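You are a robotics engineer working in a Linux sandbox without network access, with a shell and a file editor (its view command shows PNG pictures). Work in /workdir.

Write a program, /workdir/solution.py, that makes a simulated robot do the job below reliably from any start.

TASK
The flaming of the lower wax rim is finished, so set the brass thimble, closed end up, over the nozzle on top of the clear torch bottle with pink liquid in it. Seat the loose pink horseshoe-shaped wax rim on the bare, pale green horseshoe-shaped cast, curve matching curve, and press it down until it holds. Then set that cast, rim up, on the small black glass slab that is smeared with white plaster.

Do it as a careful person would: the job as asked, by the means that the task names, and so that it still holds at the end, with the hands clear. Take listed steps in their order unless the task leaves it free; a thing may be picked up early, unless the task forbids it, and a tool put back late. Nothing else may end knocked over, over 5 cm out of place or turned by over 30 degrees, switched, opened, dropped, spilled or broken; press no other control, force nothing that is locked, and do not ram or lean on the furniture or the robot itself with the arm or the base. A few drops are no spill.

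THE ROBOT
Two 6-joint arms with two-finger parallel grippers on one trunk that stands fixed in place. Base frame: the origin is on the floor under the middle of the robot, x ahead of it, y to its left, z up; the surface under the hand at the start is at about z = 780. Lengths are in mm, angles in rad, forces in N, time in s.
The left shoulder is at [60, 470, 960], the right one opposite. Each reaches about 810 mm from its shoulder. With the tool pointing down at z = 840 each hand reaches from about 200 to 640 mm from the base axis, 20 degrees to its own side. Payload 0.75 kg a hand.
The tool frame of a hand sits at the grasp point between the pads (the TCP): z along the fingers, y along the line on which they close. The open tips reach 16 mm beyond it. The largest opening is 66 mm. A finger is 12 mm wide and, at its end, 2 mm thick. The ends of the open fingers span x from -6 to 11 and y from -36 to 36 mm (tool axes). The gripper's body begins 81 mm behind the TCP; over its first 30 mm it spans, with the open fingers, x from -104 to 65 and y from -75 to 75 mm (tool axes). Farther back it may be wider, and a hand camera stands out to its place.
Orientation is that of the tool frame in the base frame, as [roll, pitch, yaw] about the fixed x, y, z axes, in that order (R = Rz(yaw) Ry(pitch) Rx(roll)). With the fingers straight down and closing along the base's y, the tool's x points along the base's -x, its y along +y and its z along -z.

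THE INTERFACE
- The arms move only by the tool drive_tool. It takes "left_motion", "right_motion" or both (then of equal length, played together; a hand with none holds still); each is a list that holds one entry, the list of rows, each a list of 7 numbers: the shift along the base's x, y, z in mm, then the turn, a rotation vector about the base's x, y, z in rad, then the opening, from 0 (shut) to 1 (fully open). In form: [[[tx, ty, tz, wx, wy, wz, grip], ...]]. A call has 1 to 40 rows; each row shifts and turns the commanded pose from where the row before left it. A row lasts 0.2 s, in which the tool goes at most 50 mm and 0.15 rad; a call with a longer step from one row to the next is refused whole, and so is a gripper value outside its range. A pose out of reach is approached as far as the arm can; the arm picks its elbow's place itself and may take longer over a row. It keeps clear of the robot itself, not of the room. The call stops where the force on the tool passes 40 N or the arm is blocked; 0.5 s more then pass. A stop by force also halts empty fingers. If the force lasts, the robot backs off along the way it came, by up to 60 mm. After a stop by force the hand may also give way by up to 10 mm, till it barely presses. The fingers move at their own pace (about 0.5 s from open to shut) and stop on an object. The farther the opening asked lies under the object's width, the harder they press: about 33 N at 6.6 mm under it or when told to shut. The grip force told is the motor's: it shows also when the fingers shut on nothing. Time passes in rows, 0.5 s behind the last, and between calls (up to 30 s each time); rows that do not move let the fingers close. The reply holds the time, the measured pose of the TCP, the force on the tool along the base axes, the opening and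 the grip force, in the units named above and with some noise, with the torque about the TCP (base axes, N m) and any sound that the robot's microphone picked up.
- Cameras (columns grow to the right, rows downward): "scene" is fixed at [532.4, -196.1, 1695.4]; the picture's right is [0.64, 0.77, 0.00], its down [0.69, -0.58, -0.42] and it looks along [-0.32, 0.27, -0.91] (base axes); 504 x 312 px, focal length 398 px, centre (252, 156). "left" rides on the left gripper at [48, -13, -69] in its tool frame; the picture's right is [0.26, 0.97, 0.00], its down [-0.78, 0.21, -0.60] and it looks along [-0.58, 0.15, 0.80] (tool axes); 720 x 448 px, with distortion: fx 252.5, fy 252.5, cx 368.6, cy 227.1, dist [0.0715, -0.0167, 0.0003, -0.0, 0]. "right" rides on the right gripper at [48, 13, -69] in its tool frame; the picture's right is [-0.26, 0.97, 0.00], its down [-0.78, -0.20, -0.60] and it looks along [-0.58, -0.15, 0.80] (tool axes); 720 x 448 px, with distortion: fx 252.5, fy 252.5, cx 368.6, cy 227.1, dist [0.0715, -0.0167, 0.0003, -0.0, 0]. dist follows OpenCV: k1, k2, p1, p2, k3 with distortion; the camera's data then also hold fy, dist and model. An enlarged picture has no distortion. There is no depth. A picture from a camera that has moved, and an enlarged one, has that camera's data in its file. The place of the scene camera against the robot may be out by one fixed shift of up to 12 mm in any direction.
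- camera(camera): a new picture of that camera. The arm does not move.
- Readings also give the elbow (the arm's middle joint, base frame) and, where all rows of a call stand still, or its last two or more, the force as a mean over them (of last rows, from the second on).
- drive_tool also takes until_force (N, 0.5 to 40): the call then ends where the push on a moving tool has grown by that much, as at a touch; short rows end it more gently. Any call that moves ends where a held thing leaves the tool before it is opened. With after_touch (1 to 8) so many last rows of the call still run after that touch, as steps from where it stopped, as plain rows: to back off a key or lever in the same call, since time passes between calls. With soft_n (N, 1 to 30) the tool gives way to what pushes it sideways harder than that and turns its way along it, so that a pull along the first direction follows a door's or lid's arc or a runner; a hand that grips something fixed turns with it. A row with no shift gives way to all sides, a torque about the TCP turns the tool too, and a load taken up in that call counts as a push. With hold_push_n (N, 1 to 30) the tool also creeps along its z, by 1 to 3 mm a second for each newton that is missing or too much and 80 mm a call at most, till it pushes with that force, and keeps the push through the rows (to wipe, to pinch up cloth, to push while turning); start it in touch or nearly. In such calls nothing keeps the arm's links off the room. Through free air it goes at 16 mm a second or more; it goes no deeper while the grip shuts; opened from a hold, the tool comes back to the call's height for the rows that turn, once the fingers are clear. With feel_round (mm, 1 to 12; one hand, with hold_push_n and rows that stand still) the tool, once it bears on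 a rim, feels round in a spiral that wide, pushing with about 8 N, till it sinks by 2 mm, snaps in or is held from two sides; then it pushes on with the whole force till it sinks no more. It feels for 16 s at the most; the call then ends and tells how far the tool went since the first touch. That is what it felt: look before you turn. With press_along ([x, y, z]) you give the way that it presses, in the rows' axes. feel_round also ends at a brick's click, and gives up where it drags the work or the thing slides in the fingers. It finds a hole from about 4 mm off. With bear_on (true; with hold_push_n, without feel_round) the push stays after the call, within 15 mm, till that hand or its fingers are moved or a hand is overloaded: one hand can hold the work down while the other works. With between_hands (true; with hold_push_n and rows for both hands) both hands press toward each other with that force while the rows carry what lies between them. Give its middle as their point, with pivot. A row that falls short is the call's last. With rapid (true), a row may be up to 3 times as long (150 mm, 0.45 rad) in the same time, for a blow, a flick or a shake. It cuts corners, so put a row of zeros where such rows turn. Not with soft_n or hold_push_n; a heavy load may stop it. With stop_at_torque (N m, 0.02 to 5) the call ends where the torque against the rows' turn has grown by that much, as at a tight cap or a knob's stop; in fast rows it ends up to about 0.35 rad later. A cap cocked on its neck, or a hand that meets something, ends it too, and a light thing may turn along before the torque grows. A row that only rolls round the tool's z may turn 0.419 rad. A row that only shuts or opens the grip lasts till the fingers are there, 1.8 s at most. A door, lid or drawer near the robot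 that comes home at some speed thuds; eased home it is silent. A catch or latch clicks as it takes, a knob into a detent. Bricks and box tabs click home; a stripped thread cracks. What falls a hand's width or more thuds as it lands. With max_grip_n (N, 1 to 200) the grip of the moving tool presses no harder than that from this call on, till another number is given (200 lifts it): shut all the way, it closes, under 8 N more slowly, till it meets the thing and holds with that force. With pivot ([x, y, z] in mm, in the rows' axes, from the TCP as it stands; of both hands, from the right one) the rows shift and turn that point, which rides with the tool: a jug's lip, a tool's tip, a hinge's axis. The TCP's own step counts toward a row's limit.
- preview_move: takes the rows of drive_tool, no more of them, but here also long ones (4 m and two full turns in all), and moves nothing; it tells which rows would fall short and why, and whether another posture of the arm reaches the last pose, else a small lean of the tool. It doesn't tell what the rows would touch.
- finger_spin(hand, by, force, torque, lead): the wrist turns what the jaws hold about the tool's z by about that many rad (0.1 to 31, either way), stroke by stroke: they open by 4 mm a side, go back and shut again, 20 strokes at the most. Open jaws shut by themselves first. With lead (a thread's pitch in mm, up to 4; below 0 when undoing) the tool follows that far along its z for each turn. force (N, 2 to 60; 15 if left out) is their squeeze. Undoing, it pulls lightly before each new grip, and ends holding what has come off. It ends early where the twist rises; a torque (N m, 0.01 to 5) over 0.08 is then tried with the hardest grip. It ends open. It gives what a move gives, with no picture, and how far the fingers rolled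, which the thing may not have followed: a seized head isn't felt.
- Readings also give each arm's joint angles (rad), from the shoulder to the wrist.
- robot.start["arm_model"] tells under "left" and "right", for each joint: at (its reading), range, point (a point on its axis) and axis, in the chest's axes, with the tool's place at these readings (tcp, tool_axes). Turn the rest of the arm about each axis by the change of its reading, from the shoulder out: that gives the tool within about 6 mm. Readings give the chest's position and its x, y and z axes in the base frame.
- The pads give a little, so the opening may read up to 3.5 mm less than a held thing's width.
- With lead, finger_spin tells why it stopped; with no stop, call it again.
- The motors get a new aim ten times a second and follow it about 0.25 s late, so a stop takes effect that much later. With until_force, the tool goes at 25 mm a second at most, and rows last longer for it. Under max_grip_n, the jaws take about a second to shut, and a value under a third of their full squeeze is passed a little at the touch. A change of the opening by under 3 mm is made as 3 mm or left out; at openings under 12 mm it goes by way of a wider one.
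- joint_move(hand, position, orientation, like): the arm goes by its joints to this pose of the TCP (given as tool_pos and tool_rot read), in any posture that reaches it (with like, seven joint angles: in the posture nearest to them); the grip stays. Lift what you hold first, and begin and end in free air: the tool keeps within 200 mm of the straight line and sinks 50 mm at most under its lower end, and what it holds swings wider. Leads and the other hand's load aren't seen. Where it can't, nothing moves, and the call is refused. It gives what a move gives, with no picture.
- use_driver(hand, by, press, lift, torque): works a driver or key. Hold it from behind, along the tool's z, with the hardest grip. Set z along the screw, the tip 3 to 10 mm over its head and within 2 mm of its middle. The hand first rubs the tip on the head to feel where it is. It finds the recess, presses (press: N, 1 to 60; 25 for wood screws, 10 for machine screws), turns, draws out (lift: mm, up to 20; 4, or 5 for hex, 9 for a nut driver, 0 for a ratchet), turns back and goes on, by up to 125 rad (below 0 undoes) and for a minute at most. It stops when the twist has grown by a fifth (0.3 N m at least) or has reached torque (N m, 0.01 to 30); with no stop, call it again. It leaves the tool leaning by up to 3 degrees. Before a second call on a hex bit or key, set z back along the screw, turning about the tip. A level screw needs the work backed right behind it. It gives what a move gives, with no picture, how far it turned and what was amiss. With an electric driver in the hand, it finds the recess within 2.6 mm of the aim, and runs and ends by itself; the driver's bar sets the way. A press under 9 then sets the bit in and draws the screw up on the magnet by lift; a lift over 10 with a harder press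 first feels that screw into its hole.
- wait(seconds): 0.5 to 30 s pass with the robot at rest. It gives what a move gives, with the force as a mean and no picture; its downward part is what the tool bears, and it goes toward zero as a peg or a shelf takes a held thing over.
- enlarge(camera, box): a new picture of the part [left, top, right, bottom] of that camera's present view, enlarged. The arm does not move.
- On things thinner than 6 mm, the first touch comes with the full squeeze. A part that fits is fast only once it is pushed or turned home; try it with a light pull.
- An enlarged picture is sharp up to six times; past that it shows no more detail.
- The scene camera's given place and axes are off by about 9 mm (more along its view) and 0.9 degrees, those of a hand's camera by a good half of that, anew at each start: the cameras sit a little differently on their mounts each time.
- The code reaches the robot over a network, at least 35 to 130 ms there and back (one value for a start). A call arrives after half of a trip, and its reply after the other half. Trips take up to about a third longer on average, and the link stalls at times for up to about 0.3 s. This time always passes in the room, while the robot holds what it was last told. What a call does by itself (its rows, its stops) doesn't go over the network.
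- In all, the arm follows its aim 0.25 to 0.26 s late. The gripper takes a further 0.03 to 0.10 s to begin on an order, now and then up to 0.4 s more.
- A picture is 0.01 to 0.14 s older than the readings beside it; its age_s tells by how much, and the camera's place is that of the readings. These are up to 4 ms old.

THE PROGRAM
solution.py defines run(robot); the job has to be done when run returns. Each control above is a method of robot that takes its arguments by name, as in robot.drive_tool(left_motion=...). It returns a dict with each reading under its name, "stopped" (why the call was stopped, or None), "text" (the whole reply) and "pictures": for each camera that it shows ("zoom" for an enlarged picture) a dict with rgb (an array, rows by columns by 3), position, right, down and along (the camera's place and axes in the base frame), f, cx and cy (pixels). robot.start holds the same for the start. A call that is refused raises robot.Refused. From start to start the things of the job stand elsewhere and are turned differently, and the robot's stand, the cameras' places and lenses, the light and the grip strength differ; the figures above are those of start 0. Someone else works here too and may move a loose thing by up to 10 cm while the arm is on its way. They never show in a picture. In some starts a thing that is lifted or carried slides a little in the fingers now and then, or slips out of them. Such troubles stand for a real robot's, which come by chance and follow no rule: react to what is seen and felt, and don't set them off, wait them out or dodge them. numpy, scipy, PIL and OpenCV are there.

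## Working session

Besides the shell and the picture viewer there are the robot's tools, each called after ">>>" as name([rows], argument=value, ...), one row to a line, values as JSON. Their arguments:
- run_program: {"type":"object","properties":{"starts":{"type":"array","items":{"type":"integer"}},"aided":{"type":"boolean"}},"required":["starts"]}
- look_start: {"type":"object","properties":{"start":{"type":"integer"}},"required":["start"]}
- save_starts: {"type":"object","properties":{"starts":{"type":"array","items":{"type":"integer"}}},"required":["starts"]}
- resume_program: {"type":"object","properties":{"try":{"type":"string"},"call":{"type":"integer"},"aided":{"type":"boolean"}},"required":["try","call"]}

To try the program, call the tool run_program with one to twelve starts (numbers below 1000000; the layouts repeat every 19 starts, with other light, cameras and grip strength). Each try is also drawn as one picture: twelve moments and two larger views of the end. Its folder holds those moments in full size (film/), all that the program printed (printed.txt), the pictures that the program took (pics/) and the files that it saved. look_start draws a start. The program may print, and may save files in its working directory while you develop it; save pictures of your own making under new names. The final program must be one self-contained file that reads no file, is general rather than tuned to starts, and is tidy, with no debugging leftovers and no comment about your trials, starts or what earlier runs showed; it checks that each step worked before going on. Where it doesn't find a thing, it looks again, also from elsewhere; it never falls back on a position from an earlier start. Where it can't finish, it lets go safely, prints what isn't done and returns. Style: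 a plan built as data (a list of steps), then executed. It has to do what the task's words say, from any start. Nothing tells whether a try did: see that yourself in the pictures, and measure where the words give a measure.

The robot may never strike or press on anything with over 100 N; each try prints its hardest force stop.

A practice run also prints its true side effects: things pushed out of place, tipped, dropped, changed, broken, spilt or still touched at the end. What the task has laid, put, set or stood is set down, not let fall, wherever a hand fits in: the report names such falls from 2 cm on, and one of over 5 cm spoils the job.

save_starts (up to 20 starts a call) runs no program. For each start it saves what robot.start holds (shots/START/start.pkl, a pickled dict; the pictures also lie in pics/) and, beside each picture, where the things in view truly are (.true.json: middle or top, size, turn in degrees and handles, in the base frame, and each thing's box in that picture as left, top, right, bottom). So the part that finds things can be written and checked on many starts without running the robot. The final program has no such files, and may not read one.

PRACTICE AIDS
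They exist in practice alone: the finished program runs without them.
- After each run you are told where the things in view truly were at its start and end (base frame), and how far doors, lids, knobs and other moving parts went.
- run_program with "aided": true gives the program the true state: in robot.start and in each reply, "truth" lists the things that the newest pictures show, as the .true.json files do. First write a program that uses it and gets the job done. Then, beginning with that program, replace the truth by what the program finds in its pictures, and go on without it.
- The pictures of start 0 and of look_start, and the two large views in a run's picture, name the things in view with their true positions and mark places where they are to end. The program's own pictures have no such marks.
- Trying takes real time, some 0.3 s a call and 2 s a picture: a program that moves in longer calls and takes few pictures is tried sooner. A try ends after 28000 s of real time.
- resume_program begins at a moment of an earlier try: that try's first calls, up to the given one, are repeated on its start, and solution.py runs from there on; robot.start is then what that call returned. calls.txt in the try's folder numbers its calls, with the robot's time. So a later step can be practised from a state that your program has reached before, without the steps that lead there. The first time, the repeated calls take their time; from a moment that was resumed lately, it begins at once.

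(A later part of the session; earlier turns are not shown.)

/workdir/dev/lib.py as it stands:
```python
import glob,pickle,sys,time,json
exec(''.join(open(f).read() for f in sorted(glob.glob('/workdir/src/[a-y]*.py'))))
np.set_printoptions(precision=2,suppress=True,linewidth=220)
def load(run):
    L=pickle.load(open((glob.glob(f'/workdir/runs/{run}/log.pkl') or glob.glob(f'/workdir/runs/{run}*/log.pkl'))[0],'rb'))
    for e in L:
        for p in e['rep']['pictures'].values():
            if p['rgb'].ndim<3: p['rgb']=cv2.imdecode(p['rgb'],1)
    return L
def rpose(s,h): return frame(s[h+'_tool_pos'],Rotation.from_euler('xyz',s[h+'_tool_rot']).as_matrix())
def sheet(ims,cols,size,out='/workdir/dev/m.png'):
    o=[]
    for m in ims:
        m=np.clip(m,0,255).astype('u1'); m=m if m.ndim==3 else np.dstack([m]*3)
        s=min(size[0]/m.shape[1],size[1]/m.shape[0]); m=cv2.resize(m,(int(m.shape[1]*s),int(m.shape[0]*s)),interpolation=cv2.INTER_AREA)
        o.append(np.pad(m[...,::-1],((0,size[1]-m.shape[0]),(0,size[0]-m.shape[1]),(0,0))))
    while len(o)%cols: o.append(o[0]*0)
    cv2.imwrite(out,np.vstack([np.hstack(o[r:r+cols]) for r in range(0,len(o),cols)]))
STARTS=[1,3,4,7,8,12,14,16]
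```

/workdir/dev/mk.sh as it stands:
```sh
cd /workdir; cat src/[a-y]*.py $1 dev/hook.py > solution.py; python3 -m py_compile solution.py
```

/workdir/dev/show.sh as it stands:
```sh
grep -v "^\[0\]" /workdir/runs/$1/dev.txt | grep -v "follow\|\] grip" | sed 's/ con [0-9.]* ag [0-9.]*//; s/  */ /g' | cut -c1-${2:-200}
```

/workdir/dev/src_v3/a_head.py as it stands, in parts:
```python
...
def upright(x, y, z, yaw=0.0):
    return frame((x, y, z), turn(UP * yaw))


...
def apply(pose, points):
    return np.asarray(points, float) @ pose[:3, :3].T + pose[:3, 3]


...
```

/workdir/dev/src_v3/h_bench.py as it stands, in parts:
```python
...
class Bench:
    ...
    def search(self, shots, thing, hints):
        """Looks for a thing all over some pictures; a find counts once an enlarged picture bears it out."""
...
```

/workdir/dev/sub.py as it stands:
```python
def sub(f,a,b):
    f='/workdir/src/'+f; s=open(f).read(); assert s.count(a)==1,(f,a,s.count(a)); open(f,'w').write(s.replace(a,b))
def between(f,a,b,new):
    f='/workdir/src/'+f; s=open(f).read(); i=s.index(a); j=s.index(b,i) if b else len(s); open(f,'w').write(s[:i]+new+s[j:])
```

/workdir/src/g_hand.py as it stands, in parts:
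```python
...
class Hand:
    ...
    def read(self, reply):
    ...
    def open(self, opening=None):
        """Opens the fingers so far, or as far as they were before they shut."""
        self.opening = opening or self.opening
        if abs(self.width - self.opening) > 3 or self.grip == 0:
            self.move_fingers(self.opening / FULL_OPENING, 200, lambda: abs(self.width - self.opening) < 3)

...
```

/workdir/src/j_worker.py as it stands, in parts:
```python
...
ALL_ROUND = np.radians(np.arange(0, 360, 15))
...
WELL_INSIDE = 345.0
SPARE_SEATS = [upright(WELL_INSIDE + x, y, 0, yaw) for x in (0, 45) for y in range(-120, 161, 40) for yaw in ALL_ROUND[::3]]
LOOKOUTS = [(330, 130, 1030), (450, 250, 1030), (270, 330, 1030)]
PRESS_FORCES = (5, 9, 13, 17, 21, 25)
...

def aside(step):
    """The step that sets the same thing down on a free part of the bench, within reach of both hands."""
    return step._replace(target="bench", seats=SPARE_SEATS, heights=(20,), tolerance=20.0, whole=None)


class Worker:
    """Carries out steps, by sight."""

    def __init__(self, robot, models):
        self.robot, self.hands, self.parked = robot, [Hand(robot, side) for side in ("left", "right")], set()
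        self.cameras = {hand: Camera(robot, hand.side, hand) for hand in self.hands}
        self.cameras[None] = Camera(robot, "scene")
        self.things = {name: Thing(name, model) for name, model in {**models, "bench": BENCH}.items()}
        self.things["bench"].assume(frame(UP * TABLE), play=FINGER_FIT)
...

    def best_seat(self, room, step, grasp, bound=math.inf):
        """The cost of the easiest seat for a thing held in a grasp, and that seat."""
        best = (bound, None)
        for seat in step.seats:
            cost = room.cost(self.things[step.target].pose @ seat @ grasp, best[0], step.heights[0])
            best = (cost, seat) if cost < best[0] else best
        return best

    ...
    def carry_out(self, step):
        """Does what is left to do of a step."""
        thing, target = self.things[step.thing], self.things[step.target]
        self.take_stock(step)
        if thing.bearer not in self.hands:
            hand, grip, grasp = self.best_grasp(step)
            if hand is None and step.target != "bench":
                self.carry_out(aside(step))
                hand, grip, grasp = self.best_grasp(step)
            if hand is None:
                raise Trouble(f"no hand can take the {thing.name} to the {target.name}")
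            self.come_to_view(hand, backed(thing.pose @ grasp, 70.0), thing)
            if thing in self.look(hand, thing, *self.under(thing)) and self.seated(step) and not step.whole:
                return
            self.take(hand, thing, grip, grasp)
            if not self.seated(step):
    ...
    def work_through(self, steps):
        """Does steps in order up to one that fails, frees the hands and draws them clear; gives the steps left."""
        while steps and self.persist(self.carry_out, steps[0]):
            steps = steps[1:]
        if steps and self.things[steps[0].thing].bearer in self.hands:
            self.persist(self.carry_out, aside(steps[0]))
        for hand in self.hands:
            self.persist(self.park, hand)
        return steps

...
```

View /workdir/runs/019_start0/film.png

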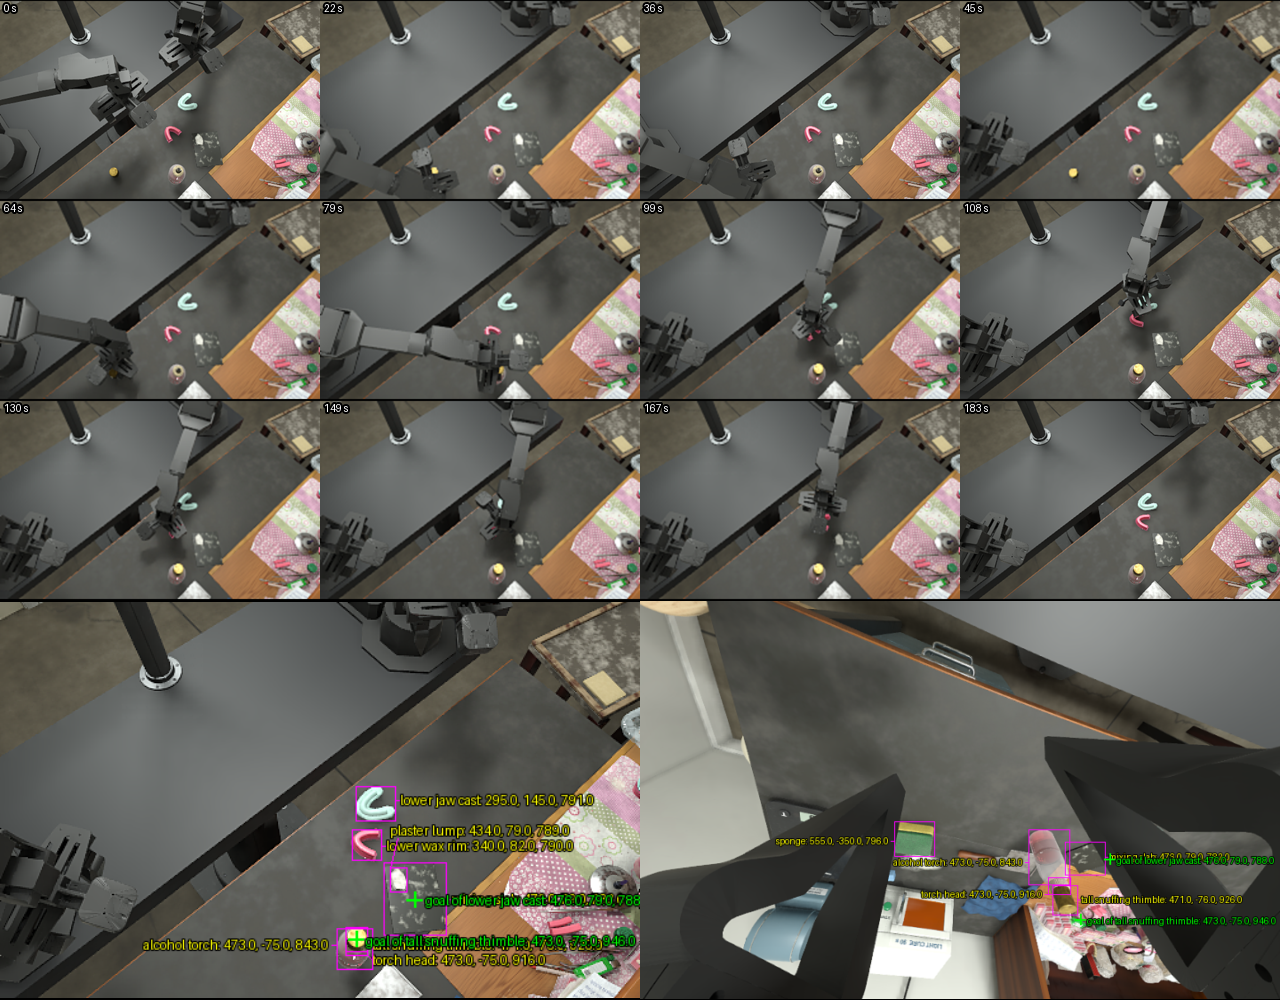

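```bash
cd /workdir; cat > dev/rel.py <<'E'
import sys,glob,re,numpy as np
for d in sorted(sum([glob.glob(f'/workdir/runs/{a}*') for a in sys.argv[1:]],[]),key=lambda d:(d.split('_')[0],int(d.split('start')[1]))):
    out=[];cur=None
    for l in open(d+'/dev.txt'):
        l=re.sub(' +',' ',l)
        if ' width ' in l: cur=[]; out.append((l.split()[2],cur))
        if 'left the tool' in l and 'STOP' in l and cur is not None: cur.append('SLIP'); cur=None
        if 'touch 0' in l: cur=None
        m=re.search(r'accept v\d+ (.*) (left|right) merit .* rel \[(.*?)\] miss \[(.*?)\]',l)
        if m and cur is not None: cur.append((m[1],np.array(m[3].split(),float),np.array(m[4].split(),float)))
    s=''
    for w,c in out:
        v=[x for x in c if x!='SLIP']
        if v: s+=f' | {v[0][0][:4]} w{w} z {v[0][1][2]:.0f} d{np.round(v[-1][1]-v[0][1]).astype(int)}'.replace('  ',' ')+(' SLIP' if 'SLIP' in [x for x in c if isinstance(x,str)] else '')
    print(d.split('/')[-1],s)
E
python3 dev/rel.py 016 017 018 019 | cut -c1-330; python3 - <<'E'
import pickle
for run,calls in (('019_start0',(67,68,108,109)),):
    L=pickle.load(open(f'/workdir/runs/{run}/log.pkl','rb'))
    for c in calls:
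        r=L[c]['rep']; print(c,L[c]['f'],r['clock'],r['left_grip_width'],r['left_finger_force'],r['left_wrist_force'],r['text'][:150].replace('\n',' | '))
E
```

```text
016_start0  | thim w28.60 z 28 d[2 0 4] | rim w46.10 z 26 d[0 0 0] | cast w50.40 z 37 d[0 0 0]
016_start3  | thim w28.70 z 28 d[ 0 -2 1] | rim w42.00 z 27 d[-1 1 1] | cast w50.40 z 39 d[0 0 0]
016_start7  | thim w28.40 z 28 d[ 0 0 -1] | rim w47.70 z 23 d[0 0 0] | rim w49.00 z 27 d[ 0 0 -1] | cast w48.80 z 39 d[0 0 0]
016_start12  | thim w28.80 z 26 d[0 0 0] | rim w47.00 z 23 d[0 0 0] | cast w46.40 z 40 d[0 0 0]
017_start1  | thim w28.50 z 24 d[0 0 0] | rim w48.20 z 27 d[0 0 0] | cast w49.80 z 38 d[0 0 0]
017_start2  | thim w28.80 z 29 d[2 0 0] | rim w49.40 z 30 d[0 0 0] | cast w50.20 z 40 d[0 0 0]
017_start4  | thim w28.50 z 26 d[0 0 0] | rim w47.40 z 27 d[0 0 0] | cast w50.00 z 36 d[0 0 0]
017_start5  | thim w28.80 z 28 d[-1 0 1] | rim w47.20 z 27 d[0 0 0] SLIP | rim w46.80 z 26 d[0 0 0] SLIP | rim w45.80 z 26 d[0 0 0] | cast w47.60 z 40 d[0 0 0]
017_start6  | thim w28.90 z 27 d[0 0 0] | rim w46.80 z 28 d[0 0 0] | cast w47.10 z 40 d[0 0 0]
017_start8  | thim w28.60 z 27 d[0 0 0] | rim w46.50 z 24 d[0 0 0] | cast w46.50 z 39 d[0 0 0]
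017_start9  | thim w28.80 z 28 d[0 0 0] | rim w47.40 z 25 d[0 0 0] | cast w47.70 z 38 d[0 0 0]
017_start10  | thim w28.70 z 25 d[0 0 0] | rim w48.10 z 27 d[0 0 0] | cast w48.40 z 39 d[0 0 0]
017_start11  | thim w28.50 z 27 d[0 0 0] | rim w48.10 z 27 d[0 0 0] | cast w46.20 z 39 d[0 0 0]
017_start13  | thim w29.00 z 28 d[-1 0 1] | rim w46.90 z 26 d[0 0 0] | cast w47.60 z 39 d[0 0 0]
017_start14  | thim w28.80 z 26 d[-1 0 0] | rim w46.20 z 25 d[0 0 0] | cast w47.90 z 38 d[0 0 0]
017_start15  | thim w29.00 z 26 d[0 0 0] | rim w49.00 z 28 d[0 0 0] | cast w49.80 z 38 d[0 0 0]
018_start0  | thim w28.30 z 26 d[0 0 0]
018_start1  | thim w29.00 z 23 d[0 0 0] | thim w28.50 z 26 d[-1 0 -1] | thim w29.00 z 27 d[-12  3 -4]
018_start2  | thim w28.60 z 30 d[2 0 2] | rim w48.50 z 26 d[0 0 0] | rim w48.90 z 23 d[ -3  4 -37] | cast w48.70 z 38 d[0 0 0] | cast w48.90 z 38 d[0 0 0]
018_start4  | thim w28.50 z 28 d[0 0 0]
018_start6  | thim w28.60 z 30 d[0 0 0]
018_start9  | thim w28.80 z 30 d[0 0 0]
019_start0  | thim w28.80 z 27 d[0 0 0] | rim w46.80 z 27 d[0 0 0] SLIP | rim w14.90 z 30 d[0 0 0] | rim w48.00 z 29 d[0 0 0] SLIP
019_start1  | thim w28.50 z 26 d[0 0 0]
019_start4  | thim w28.50 z 28 d[0 0 0]
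019_start6  | thim w28.30 z 28 d[0 0 0]
019_start9  | thim w28.80 z 28 d[0 0 0] | rim w48.00 z 27 d[0 0 0] | rim w47.70 z 28 d[0 0 0] | cast w47.70 z 39 d[0 0 0]Traceback (most recent call last):
  File "<stdin>", line 5, in <module>
KeyError: 'clock'
```

```bash
cd /workdir; python3 - <<'E'
import pickle,numpy as np
np.set_printoptions(precision=2,suppress=True,linewidth=200)
for run in ('019_start0','017_start5'):
    L=pickle.load(open(f'/workdir/runs/{run}/log.pkl','rb'))
    for c,e in enumerate(L):
        if 'left the tool' in e['rep']['text']:
            for cc in (c-2,c):
                r=L[cc]['rep']; side='left' if 'left_motion' in L[cc]['k'] else 'right'
                print(run,cc,L[cc]['f'],r['clock'],r[side+'_tool_pos'],r[side+'_grip_width'],r[side+'_finger_force'],r[side+'_wrist_force'],r['text'][:100].replace('\n',' | '),[l for l in r['text'].split('\n') if 'heard' in l])
            rows=np.array(L[c]['k'][side+'_motion'][0]); print(len(rows),np.linalg.norm(rows[:,:3],axis=1).round(0),np.linalg.norm(rows[:,3:6],axis=1))
E
grep -n "SLIP\|STOP\|rim left\|rim right" runs/017_start5/dev.txt | sed 's/ con [0-9.]* ag [0-9.]*//; s/  */ /g' | cut -c1-200
```

```text
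019_start0 66 drive_tool 99.1 [342.4, 16.8, 823.8] 46.8 9.5 [-1.7, 1.1, -9.0] clock: 99.1 | left_tool_pos: [342.4, 16.8, 823.8] | left_tool_rot: [-3.135, 0.05, -3.095] | left_wrist_for []
019_start0 68 drive_tool 104.3 [295.9, 68.3, 854.0] 23.0 0.0 [0.5, -2.2, 0.1] clock: 104.3 | left_tool_pos: [295.9, 68.3, 854.0] | left_tool_rot: [-3.123, 0.029, -1.892] | left_wrist_f []
19 [ 3. 13.  6.  6.  2.  4.  4.  5.  6.  7.  8.  8.  8.  7.  6.  5.  4.  2.  1.] [0.01 0.   0.   0.02 0.04 0.06 0.08 0.1  0.11 0.12 0.13 0.13 0.12 0.11 0.1  0.08 0.06 0.04 0.01]
019_start0 107 drive_tool 150.6 [340.1, 37.1, 829.8] 48.0 8.6 [-1.2, 1.9, -9.5] clock: 150.6 | left_tool_pos: [340.1, 37.1, 829.8] | left_tool_rot: [-3.136, 0.181, 0.075] | left_wrist_fo []
019_start0 109 drive_tool 154.8 [321.6, 81.8, 888.1] 27.4 0.1 [5.3, -7.1, 2.3] clock: 154.8 | left_tool_pos: [321.6, 81.8, 888.1] | left_tool_rot: [3.14, 0.168, 0.763] | left_wrist_forc []
23 [ 6. 18. 18.  7.  4.  3.  5.  7.  9. 11.  6.  6.  7.  7. 14. 13. 11.  9.  6.  2. 24. 12.  6.] [0.   0.   0.   0.   0.02 0.05 0.08 0.1  0.12 0.14 0.07 0.07 0.07 0.07 0.14 0.12 0.1  0.08 0.05 0.02 0.04 0.   0.  ]
017_start5 38 drive_tool 65.0 [345.4, 66.6, 826.2] 47.2 9.3 [-2.4, 1.9, -8.7] clock: 65.0 | left_tool_pos: [345.4, 66.6, 826.2] | left_tool_rot: [3.135, 0.016, -3.135] | left_wrist_for []
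017_start5 40 drive_tool 67.9 [297.8, 159.2, 857.9] 26.4 0.1 [-0.2, 1.1, -1.5] clock: 67.9 | left_tool_pos: [297.8, 159.2, 857.9] | left_tool_rot: [-3.14, 0.009, -3.065] | left_wrist_fo []
12 [ 8. 10. 16. 22. 27. 30. 31. 30. 27. 21. 13.  5.] [0.01 0.01 0.01 0.01 0.01 0.02 0.02 0.01 0.01 0.01 0.01 0.  ]
017_start5 55 drive_tool 83.5 [344.2, 108.0, 826.8] 46.8 9.3 [-1.8, 2.9, -8.9] clock: 83.5 | left_tool_pos: [344.2, 108.0, 826.8] | left_tool_rot: [3.141, 0.019, 2.914] | left_wrist_for []
017_start5 57 drive_tool 87.5 [307.2, 299.8, 863.2] 26.4 0.1 [1.2, -1.3, 1.5] clock: 87.5 | left_tool_pos: [307.2, 299.8, 863.2] | left_tool_rot: [-3.133, 0.014, -3.053] | left_wrist_f []
15 [ 6. 13.  6.  7. 12. 18. 24. 28. 30. 30. 28. 24. 19. 12.  4.] [0.   0.   0.   0.01 0.02 0.03 0.04 0.04 0.05 0.05 0.04 0.04 0.03 0.02 0.01]
017_start5 70 drive_tool 100.4 [357.5, 249.8, 804.1] 49.0 0.1 [-1.0, 1.3, -2.9] clock: 100.4 | left_tool_pos: [357.5, 249.8, 804.1] | left_tool_rot: [3.126, -0.108, 3.014] | left_wrist_f []
017_start5 72 drive_tool 104.3 [358.5, 249.6, 831.5] 24.2 0.1 [-2.6, 1.7, -0.4] clock: 104.3 | left_tool_pos: [358.5, 249.6, 831.5] | left_tool_rot: [3.126, -0.105, 3.016] | left_wrist_f []
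3 [18.  8.  8.] [0.02 0.   0.  ]
11:[2] candidate rim right 0.42 0.83 [344.8 76.6]
12:[3] accept v007 rim right merit 1.00 len 401 sur 0.61 at [344. 74.7 790.4] yaw -90.5 tilt 0.0 TRUE [344.0, 70.0, 790.0] -90.0 0
13:[3] accept v008 rim left merit 0.82 len 571 sur 1.07 at [345.1 74.1 790.4] yaw -90.5 tilt 0.0 TRUE [344.0, 70.0, 790.0] -90.0 0
68:[31] accept v030 rim left merit 1.00 len 403 sur 2.14 at [345.8 72.5 790.3] yaw -90.4 tilt 0.1 TRUE [344.0, 70.0, 790.0] -90.0 0
70:[33] accept v031 rim left merit 1.00 len 418 sur 0.92 at [345.7 72.5 790.3] yaw -90.4 tilt 0.1 TRUE [344.0, 70.0, 790.0] -90.0 0
73:[35] accept v032 rim left merit 1.00 len 416 sur 0.93 at [345.9 72.3 790.3] yaw -90.4 tilt 0.1 TRUE [344.0, 70.0, 790.0] -90.0 0
77:[39] accept v033 rim left merit 1.00 len 284 sur 0.74 at [346.6 72.9 811.1] yaw -89.7 tilt 0.6 rel [ 0.2 0.2 27.4] miss [-0.2 0.3 -1. 0.7 -0.3 0.7] TRUE [344.0, 71.0, 813.0] -89.0 0
80:[40] STOP stopped in row 7 (left hand): the held thing left the tool; the commanded pose is now the measured one [297.8 159.2 857.9]
83:[45] candidate rim left 0.37 0.78 [343.5 115.7]
84:[46] accept v034 rim left merit 1.00 len 297 sur 0.44 at [344.7 114.5 788.4] yaw -103.6 tilt 0.6 TRUE [343.0, 113.0, 790.0] -103.0 0
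85:[46] reject v035 rim right merit 0.00 len 0
91:[48] accept v037 rim left merit 1.00 len 412 sur 1.76 at [344.5 114.6 789.1] yaw -103.3 tilt 0.2 TRUE [343.0, 113.0, 790.0] -103.0 0
93:[50] accept v038 rim left merit 1.00 len 422 sur 0.83 at [344.7 114.4 789.3] yaw -103.3 tilt 0.2 TRUE [343.0, 113.0, 790.0] -103.0 0
96:[52] accept v039 rim left merit 1.00 len 420 sur 0.75 at [344.6 114.4 789.4] yaw -103.3 tilt 0.3 TRUE [343.0, 113.0, 790.0] -103.0 0
100:[56] accept v040 rim left merit 1.00 len 279 sur 0.67 at [344.5 114. 812.4] yaw -103.5 tilt 1.0 rel [-0. 0.4 26.5] miss [-0.4 0.4 -0.9 1.1 -0.1 0.2] TRUE [343.0, 113.0, 814.0] -103.0 0
103:[57] STOP stopped in row 13 (left hand): the held thing left the tool; the commanded pose is now the measured one [307.2 299.8 863.2]
108:[63] accept v042 rim left merit 0.71 len 338 sur 2.08 at [354.7 252.3 785.6] yaw -97.2 tilt 0.7 TRUE [354.0, 252.0, 790.0] -97.0 0
109:[63] reject v043 rim right merit 0.00 len 0
114:[65] accept v044 rim left merit 0.99 len 377 sur 2.87 at [352.8 251.5 788.1] yaw -97.2 tilt 0.7 TRUE [354.0, 252.0, 790.0] -97.0 0
116:[67] accept v045 rim left merit 0.98 len 420 sur 1.53 at [352.5 251.3 788.8] yaw -97.3 tilt 1.1 TRUE [354.0, 252.0, 790.0] -97.0 0
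119:[69] accept v046 rim left merit 1.00 len 411 sur 1.19 at [352.3 251.4 788.7] yaw -97.3 tilt 0.9 TRUE [354.0, 252.0, 790.0] -97.0 0
122:[72] STOP stopped in row 3 (left hand): the held thing left the tool; the commanded pose is now the measured one [358.5 249.6 831.5]
125:[77] candidate rim left 0.48 0.90 [356. 250.3]
126:[78] accept v047 rim left merit 1.00 len 412 sur 0.39 at [355.9 250.9 788.5] yaw -96.5 tilt 0.5 TRUE [358.0, 251.0, 790.0] -96.0 0
127:[78] reject v048 rim right merit 0.00 len 0
133:[80] accept v050 rim left merit 1.00 len 409 sur 0.91 at [356.1 251.1 788.5] yaw -96.5 tilt 0.5 TRUE [358.0, 251.0, 790.0] -96.0 0
135:[82] accept v051 rim left merit 1.00 len 416 sur 0.51 at [356.2 251. 788.5] yaw -96.4 tilt 0.3 TRUE [358.0, 251.0, 790.0] -96.0 0
138:[84] accept v052 rim left merit 0.99 len 419 sur 0.73 at [356.4 251.1 788.6] yaw -96.4 tilt 0.3 TRUE [358.0, 251.0, 790.0] -96.0 0
142:[88] accept v053 rim left merit 1.00 len 271 sur 0.80 at [357.7 253. 811.9] yaw -95.6 tilt 1.2 rel [-1.6 0.2 26. ] miss [-0.2 0.5 -1.4 1. -0.4 0.8] TRUE [358.0, 253.0, 815.0] -96.0 0
146:[90] accept v054 rim left merit 1.00 len 277 sur 0.80 at [325.5 227.7 837.3] yaw -82.3 tilt 0.4 rel [-1.6 0.2 26.1] miss [-0.2 0.5 -1.5 1. -0.4 1. ] TRUE [326.0, 227.0, 841.0] -82.0 1
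149:[92] accept v056 rim left merit 1.00 len 270 sur 1.54 at [285.3 265.5 829.2] yaw -81.5 tilt 1.1 rel [-1.7 0.1 26.1] miss [-0.1 0.5 -1.5 1.1 -0.6 1. ] TRUE [286.0, 266.0, 833.0] -82.0 1
153:[94] accept v058 rim left merit 1.00 len 265 sur 1.03 at [279.9 267. 824.3] yaw -81.9 tilt 0.3 rel [-1.6 0.1 25.9] miss [-0.1 0.5 -1.3 0.9 -0.5 1. ] TRUE [282.0, 267.0, 827.0] -82.0 1
157:[96] accept v060 rim left merit 1.00 len 266 sur 0.88 at [281.2 267.1 827. ] yaw -81.9 tilt 0.4 rel [-1.5 0.1 25.8] miss [-0.1 0.4 -1.2 0.8 -0.5 1. ] TRUE [283.0, 267.0, 830.0] -82.0 1
161:[98] accept v062 rim left merit 1.00 len 269 sur 0.99 at [280.8 268.4 827.4] yaw -81.7 tilt 0.3 rel [-1.5 0. 25.7] miss [-0. 0.4 -1.1 0.7 -0.5 1. ] TRUE [283.0, 269.0, 830.0] -82.0 1
165:[100] accept v064 rim left merit 1.00 len 270 sur 1.26 at [277.6 271.2 812.7] yaw -82.0 tilt 0.6 rel [-1.5 0. 25.7] miss [-0. 0.4 -1. 0.7 -0.5 1. ] TRUE [280.0, 271.0, 815.0] -82.0 1
169:[102] accept v066 rim left merit 1.00 len 265 sur 1.06 at [278. 269.8 811.1] yaw -81.5 tilt 0.5 rel [-1.4 0. 25.6] miss [-0. 0.3 -1. 0.6 -0.5 1. ] TRUE [280.0, 270.0, 813.0] -82.0 1
173:[104] accept v068 rim left merit 1.00 len 268 sur 1.08 at [280.4 267.5 814.7] yaw -82.1 tilt 0.6 rel [-1.4 0. 25.5] miss [-0. 0.3 -0.9 0.6 -0.5 1. ] TRUE [282.0, 268.0, 818.0] -83.0 0
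180:[107] accept v070 rim left merit 0.99 len 267 sur 5.45 at [279.2 268.9 802. ] yaw -81.8 tilt 0.7 rel [-1.6 -0.1 24.4] miss [ 0.1 0.2 1.1 -0.1 -0.2 -0.1] TRUE [281.0, 269.0, 804.0] -82.0 0
184:[110] accept v072 rim left merit 0.98 len 265 sur 2.52 at [278.9 269.1 802. ] yaw -81.7 tilt 0.6 rel [-1.7 -0.1 24.1] miss [ 0.1 0.3 1.3 -0. -0.1 -0.2] TRUE [281.0, 269.0, 804.0] -82.0 0
188:[112] accept v074 rim left merit 1.00 len 261 sur 1.30 at [277.7 269.6 818.5] yaw -81.3 tilt 0.9 rel [-1.7 -0.1 24.1] miss [ 0.1 0.3 1.4 -0. -0.1 -0.2] TRUE [280.0, 270.0, 821.0] -82.0 0
195:[117] accept v077 rim left merit 0.93 len 405 sur 0.16 at [278.1 261. 802.3] yaw -74.9 tilt 0.9 rel [-0.3 -3. 12. ] miss [ 0.3 0.1 0.4 0.1 -0.3 -0. ] TRUE [280.0, 261.0, 804.0] -75.0 0
201:[119] accept v078 cast with the rim left merit 0.97 len 783 sur 1.41 at [281.2 261.6 790.3] yaw -74.6 tilt 0.0 TRUE [285.0, 263.0, 791.0] -75.0 0
203:[121] accept v079 cast with the rim left merit 0.99 len 771 sur 0.95 at [281.2 261.4 790.2] yaw -74.6 tilt 0.1 TRUE [285.0, 263.0, 791.0] -75.0 0
206:[123] accept v080 cast with the rim left merit 0.99 len 725 sur 1.45 at [281.2 261.3 790.2] yaw -74.5 tilt 0.1 TRUE [285.0, 263.0, 791.0] -75.0 0
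210:[127] accept v081 cast with the rim left merit 1.00 len 511 sur 0.77 at [282.5 262.1 814.4] yaw -74.2 tilt 0.9 rel [-2.6 -0.5 39.8] miss [ 0.3 0.5 -0.6 -0. -0.9 0.2] TRUE [286.0, 263.0, 816.0] -74
214:[129] accept v082 cast with the rim left merit 0.99 len 523 sur 0.72 at [446.8 81.7 817.5] yaw -135.6 tilt 1.4 rel [-2.6 -0.5 39.7] miss [ 0.3 0.5 -0.5 0.2 -0.9 0.1] TRUE [451.0, 83.0, 817.0] -136
217:[131] accept v084 cast with the rim left merit 0.99 len 512 sur 0.53 at [448.2 108.7 816. ] yaw -135.2 tilt 0.5 rel [-2.2 -0.5 39.7] miss [ 0.3 0.2 -0.5 0.1 -0.9 0.1] TRUE [451.0, 109.0, 816.0] -1
221:[133] accept v086 cast with the rim left merit 0.99 len 516 sur 0.51 at [448.4 109.6 810. ] yaw -135.2 tilt 0.5 rel [-2.1 -0.5 39.7] miss [ 0.3 0.1 -0.4 0.1 -0.9 0.1] TRUE [450.0, 110.0, 810.0] -1
227:[136] accept v088 cast with the rim left merit 0.98 len 514 sur 0.63 at [450. 110.3 795.9] yaw -135.1 tilt 0.4 rel [-2.1 -0.6 39.6] miss [ 0.4 0. -0.4 0.1 -1. 0.1] TRUE [452.0, 110.0, 796.0] -135.
232:[139] accept v091 cast with the rim left merit 0.98 len 788 sur 0.21 at [450.5 110.5 795.9] yaw -135.3 tilt 1.0 rel [-26.8 -0.1 5.7] miss [-0. 0.2 -0.1 0.3 -0.8 -0.2] TRUE [452.0, 110.0, 796.0] -1
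```

```bash
cd /workdir; bash dev/show.sh 019_start0 220 | sed -n '130,150p'; cat dev/replay.py | head -60
```

```text
[109] TROUBLE stopped in row 13 (left hand): the held thing left the tool; the commanded pose is now the measured one
[114] candidate rim left 0.52 0.93 [342. 84.2]
[115] accept v056 rim left merit 1.00 len 339 sur 0.09 at [341.9 85.7 790.3] yaw -51.9 tilt 0.4 TRUE [340.0, 82.0, 790.0] -53.0 0
[115] reject v057 rim right merit 0.00 len 0
[115] accept v058 rim scene merit 0.74 len 564 sur 2.47 at [341.5 86.6 791. ] yaw -52.2 tilt 1.2 TRUE [340.0, 82.0, 790.0] -53.0 0
[115] grasp inf None
[115] grasp 0.12 ('left', 42.0, array([ -0.9, -0.9, -57. ]))
[115] view rim [0. 0. 0.] 481.25 513.25
[115] route left 0 32.94 100.00 57.94
[117] accept v059 rim left merit 1.00 len 398 sur 2.01 at [341.8 86.5 790.6] yaw -52.4 tilt 0.5 TRUE [340.0, 82.0, 790.0] -53.0 0
[117] grasp inf None
[117] TROUBLE no hand can take the rim to the cast
[117] grasp inf None
[117] grasp 0.11 ('left', 42.0, array([ -0.4, 0.2, -57. ]))
[117] view rim [0. 0. 0.] 486.06 515.80
[117] route left 0 32.95 58.20 57.95
[119] accept v060 rim left merit 1.00 len 400 sur 1.01 at [341.9 86.5 790.6] yaw -52.4 tilt 0.5 TRUE [340.0, 82.0, 790.0] -53.0 0
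[119] grasp inf None
[119] TROUBLE no hand can take the rim to the cast
[119] grasp inf None
[119] grasp 0.11 ('left', 42.0, array([ -0.2, 0.4, -57. ]))
from lib import *
import lib
from t_det import draw,NAMES
VERB=False
def LOG(*a):
    if VERB: print(*[round(float(x),2) if isinstance(x,(float,np.floating)) else x for x in a])
lib.LOG=LOG
class Fake:
    def __init__(s,start): s.start=start
def replay(run,ims=None,quiet=False):
    L=load(run); rb=Fake(L[0]['rep'])
    hands={s:Hand(rb,s) for s in ('left','right')}; bodies={s:Body(h) for s,h in hands.items()}
    cams={n:Camera(rb,n,bodies.get(n)) for n in ('scene','left','right')}
    things={v[0]:Thing(k,v[1]) for k,v in NAMES.items()}; B=Bench(list(things.values()))
    rec=[]
    add=B.survey.add
    cur={}
    def add2(c,t,f): add(c,t,f); rec.append((cur['shot'],cur.get('thing'),t,f,cur.get('hidden'),cur.get('truth')))
    B.survey.add=add2
    hid=B.hidden
    def hid2(*a): cur['hidden']=hid(*a); return cur['hidden']
    B.hidden=hid2
    truth={t['name']:t for t in rb.start['truth']}
    shots={n:c.shot(rb.start['pictures'][n]) for n,c in cams.items()}
    for s in hands: cur.update(shot=shots[s],thing=None,hidden=None); B.calibrate(shots[s])
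    for tn,t in things.items():
        finds=sorted([(B.scan(sh,t),sh) for sh in shots.values()],key=lambda a:-a[0].merit)
        cur.update(shot=finds[0][1],thing=t,truth=truth.get(tn))
        if not B.accept(finds[0][1],t,finds[0][0]): print('NOT FOUND',t.name); continue
        for f,sh in finds[1:]:
            cur.update(shot=sh); B.spot(sh,t,45)
    def err(tn):
        P=things[tn].pose; T=truth[tn]
        return np.r_[P[:2,3]-T['centre'][:2],math.degrees(wrapped(yaw_of(P)-math.radians(T['yaw'])))*bool(things[tn].model.turn_step)].round(1)
    if not quiet: print(run,'survey',*[err(tn) for tn in things if things[tn].place])
    for e in L[1:]:
        for h in hands.values():
            if h.side+'_tool_rot' in e['rep']: h.read(e['rep'])
        for t in e['rep'].get('truth',[]): truth[t['name']]=t
        if e['f']=='camera': raw=e
        if e['f']=='enlarge' and e['tag'] in things:
            t=things[e['tag']]; cam=cams[e['k']['camera']]; d=e['rep']['pictures']['zoom']; sh=cam.shot(d)
            cur.update(shot=sh,thing=t,truth=truth[e['tag']]); before=t.pose; old=t.place; ok=B.spot(sh,t)
            if not ok:
                w=cam.shot(raw['rep']['pictures'][cam.name]); cur.update(shot=w); ok2=B.accept(w,t,B.scan(w,t)); cur.update(shot=sh); ok=B.spot(sh,t); print('   rescan',t.name,ok2,ok)
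            f=rec[-1][3]; tool=follow_chain(cam.body.chain())[0]
            if not quiet: print(f'  {t.name:8s} ok {ok} new {old is not t.place} ag {f.agreement:.2f} len {f.length:.0f} err',err(e['tag']),'stance',difference(cam.body.stance.pose)*[1,1,1,57,57,57],'tool err',np.r_[tool[:3,3]-cam.body.hand.pose[:3,3],57.3*turn_vector(tool[:3,:3]@cam.body.hand.pose[:3,:3].T)].round(1))
            if ims is not None:
                im=d['rgb'].copy(); draw(im,sh.picture,cur['hidden'],t.model,f.pose,(0,0,255) if ok else (255,0,0)); ims.setdefault(t.name,[]).append(im)
    if not quiet:
        for s in hands: print('  ',s,'b',bodies[s].errors.angles*1000,'mount',cams[s].mount.miss()*[1,1,1,57,57,57],'fingers',cams[s].fingers.miss()*[1,1,1,57,57,57])
    return B,rec,cams
if __name__=='__main__':
    ims={}
    for s in sys.argv[1:]: replay(f'008_start{s}',ims)
    sheet(sum([v[:4] for v in ims.values()],[]),4,(480,300))
```

```bash
cd /workdir; for r in 016_start0 016_start3 018_start2 017_start2; do echo $r; grep "accept v... thimble.*miss\|width" runs/$r/dev.txt | sed 's/ con [0-9.]* ag [0-9.]*//; s/  */ /g' | cut -c1-210 | head -8; done
```

```text
016_start0
[16] width 28.60 16.30
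[18] accept v020 thimble right merit 1.00 len 119 sur 0.18 at [ 335.3 -226. 822.6] yaw -5.4 tilt 1.5 rel [ 6.1 -0. 27.8] miss [-0.1 0.5 0.1 1.1 0.2 0. ] TRUE [328.0, -227.0, 823.0] -34.0 0
[20] accept v021 thimble right merit 0.95 len 120 sur 8.87 at [477. -65.7 967.4] yaw -58.3 tilt 2.8 rel [ 6.7 0.3 29.5] miss [-0.3 -0.2 -1.8 1.6 1. -0.2] TRUE [470.0, -65.0, 967.0] -84.0 1
[22] accept v023 thimble right merit 0.99 len 124 sur 11.79 at [475.5 -72.2 962.4] yaw -64.7 tilt 1.2 rel [ 7.9 0.4 31.7] miss [ 0.2 -0.6 -2.5 0.9 0.1 -0. ] TRUE [473.0, -75.0, 961.0] -89.0 2
[24] accept v025 thimble right merit 1.00 len 124 sur 0.56 at [475.2 -72.1 944.3] yaw -63.8 tilt 0.1 rel [ 7.9 0.3 32. ] miss [ 0.3 -0.5 -2.8 0.4 -0.2 0. ] TRUE [472.0, -74.0, 944.0] -88.0 2
[27] accept v027 thimble right merit 1.00 len 123 sur 2.14 at [476.7 -71. 926.5] yaw -63.6 tilt 0.6 rel [ 7.6 0.3 32.4] miss [ 0.1 -0.1 -3.1 0.2 -0.1 -0. ] TRUE [473.0, -74.0, 926.0] -88.0 1
[30] accept v030 thimble right merit 0.98 len 192 sur 0.33 at [476.7 -70.7 925.4] yaw -63.3 tilt 1.2 rel [ 0.1 1.8 128.5] miss [-0.4 0.7 -0.4 0.3 0.1 0.3] TRUE [472.0, -74.0, 926.0] -88.0 0
[41] width 46.10 8.50
016_start3
[20] width 28.70 13.90
[22] accept v023 thimble right merit 0.98 len 135 sur 0.47 at [ 265.4 -236.6 820.9] yaw -0.4 tilt 0.5 rel [-7.2 0.1 28.3] miss [ 0. 0.3 -0.5 0.4 0.4 0.4] TRUE [270.0, -235.0, 821.0] -54.0 0
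[25] accept v024 thimble right merit 1.00 len 154 sur 2.99 at [417.3 -32.7 970.6] yaw 148.3 tilt 0.8 rel [-7.4 -0.6 28.8] miss [ 0.7 -0.1 -1.1 -0.4 -0.7 -0.2] TRUE [422.0, -30.0, 972.0] 96.0 1
[27] accept v026 thimble right merit 1.00 len 156 sur 2.78 at [437. -14.4 964.4] yaw 149.2 tilt 1.5 rel [-7.3 -1.4 29.1] miss [ 1.2 -0.7 -1.3 -1.5 -1.7 -0.7] TRUE [441.0, -11.0, 966.0] 97.0 1
[29] accept v028 thimble right merit 1.00 len 156 sur 3.00 at [438.1 -14.7 946.1] yaw 149.0 tilt 1.0 rel [-7.6 -1.9 29.2] miss [ 1.8 -0.7 -1.5 -1.5 -2.6 -1. ] TRUE [442.0, -12.0, 947.0] 97.0 3
[32] accept v030 thimble right merit 1.00 len 156 sur 2.15 at [437.2 -15.1 925.3] yaw 149.2 tilt 0.5 rel [-7.8 -2. 29.1] miss [ 2. -0.6 -1.5 -1.3 -3.1 -1.1] TRUE [441.0, -12.0, 927.0] 98.0 4
[35] accept v033 thimble right merit 1.00 len 234 sur 0.49 at [438.5 -16.8 925.5] yaw 149.3 tilt 1.2 rel [ 0.5 -2. 128.8] miss [-1.4 0.4 0.3 -0.6 -0.6 0. ] TRUE [441.0, -13.0, 926.0] 97.0 0
[44] width 42.00 8.70
018_start2
[14] width 28.60 13.10
[16] accept v019 thimble right merit 0.95 len 148 sur 1.26 at [440.6 -0.1 816.3] yaw -5.4 tilt 0.6 rel [ 4.4 -0.5 29.5] miss [ 0.5 -0.1 -0.5 0.9 -0.6 -0.2] TRUE [438.0, 5.0, 816.0] 105.0 1
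[18] accept v020 thimble right merit 0.97 len 124 sur 11.59 at [ 355.3 -146.3 978.2] yaw -15.0 tilt 0.8 rel [ 5.2 -0.5 31.2] miss [-0.1 -0.3 -1.8 0.1 -0.2 0.1] TRUE [354.0, -142.0, 977.0] 96.0 1
[20] accept v022 thimble right merit 0.96 len 124 sur 0.35 at [ 350.1 -142.8 966.9] yaw -15.3 tilt 0.3 rel [ 6.7 -0.6 31.3] miss [-0.8 -1.6 -2.3 -0.4 0.2 0. ] TRUE [351.0, -139.0, 966.0] 96.0 1
[42] width 48.50 8.40
[66] width 48.90 9.80
[84] width 48.70 9.80
[112] width 49.40 8.80
017_start2
[14] width 28.80 12.90
[16] accept v019 thimble right merit 0.94 len 147 sur 1.45 at [439.6 0.8 814.9] yaw -2.0 tilt 1.1 rel [ 5.3 -0.5 29.3] miss [ 0.8 0.3 -1.3 1.3 -0.8 -0.3] TRUE [438.0, 6.0, 815.0] 105.0 1
[18] accept v020 thimble right merit 0.98 len 120 sur 0.81 at [ 354.6 -146.2 980.3] yaw -15.3 tilt 0.3 rel [ 5.2 -0.5 29.4] miss [ 0.8 0.4 -1.3 1.3 -0.7 -0.3] TRUE [354.0, -142.0, 979.0] 91.0 1
[20] accept v022 thimble right merit 0.98 len 126 sur 0.58 at [ 350.8 -144.3 966.3] yaw -15.3 tilt 0.3 rel [ 6.6 -0.6 29.5] miss [ 0.3 -0.8 -1.9 1. -0.5 -0.4] TRUE [352.0, -140.0, 965.0] 92.0 1
[22] accept v024 thimble right merit 1.00 len 128 sur 0.56 at [ 349.3 -143.9 946.6] yaw -15.2 tilt 0.6 rel [ 6.8 -0.6 29.5] miss [ 0.2 -1. -1.9 1.2 -0.7 -0.5] TRUE [351.0, -139.0, 946.0] 92.0 1
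[25] accept v026 thimble right merit 0.97 len 125 sur 4.09 at [ 349.4 -143.2 926. ] yaw -15.0 tilt 1.2 rel [ 6.8 -0.7 29.2] miss [ 0.2 -1.1 -1.6 1.4 -0.8 -0.5] TRUE [351.0, -139.0, 926.0] 94.0 1
[28] accept v029 thimble right merit 0.99 len 192 sur 0.33 at [ 348.9 -143.8 926.1] yaw -15.6 tilt 0.7 rel [ -0.3 0.9 129.1] miss [-0.2 0.3 0.7 -0.6 0.4 -0.5] TRUE [350.0, -140.0, 926.0] 94.0 0
[37] width 49.40 9.60
```

```bash
cd /workdir; python3 - <<'E'
import sys; sys.path.insert(0,'dev')
from sub import *
between('j_worker.py','def aside(step):','class Worker','')
sub('j_worker.py','''    def best_seat(self, room''','''    def aside(self, step):
        """The step that sets the same thing down on a free part of the bench, within reach of both hands."""
        thing = self.things[step.thing]
        taken = np.vstack([apply(other.pose, other.bulk) for other in self.bench.things if other.place and other is not thing])
        free = np.array([np.linalg.norm((taken - seat[:3, 3])[:, :2], axis=1).min(initial=ELBOW_ROOM)
                         * (np.linalg.norm((thing.pose - seat)[:2, 3]) > 30) for seat in SPARE_SEATS])
        seats = [seat for seat, space in zip(SPARE_SEATS, free) if space >= 0.9 * free.max()]
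        return step._replace(target="bench", seats=seats, heights=(20,), tolerance=20.0, whole=None)

    def best_seat(self, room''')
s=open('src/j_worker.py').read()
s=s.replace('carry_out(aside(step))','carry_out(self.aside(step))').replace('self.carry_out, aside(steps[0])','self.carry_out, self.aside(steps[0])')
s=s.replace('''SPARE_SEATS = [upright(WELL_INSIDE + x, y, 0, yaw) for x in (0, 45) for y in range(-120, 161, 40) for yaw in ALL_ROUND[::3]]
''','''SPARE_SEATS = [upright(WELL_INSIDE + x, y, 0, yaw) for x in (0, 45) for y in range(-160, 161, 40) for yaw in ALL_ROUND[::3]]
ELBOW_ROOM = 90.0
''')
open('src/j_worker.py','w').write(s)
E
bash dev/mk.sh
```

```text
(no output)
```

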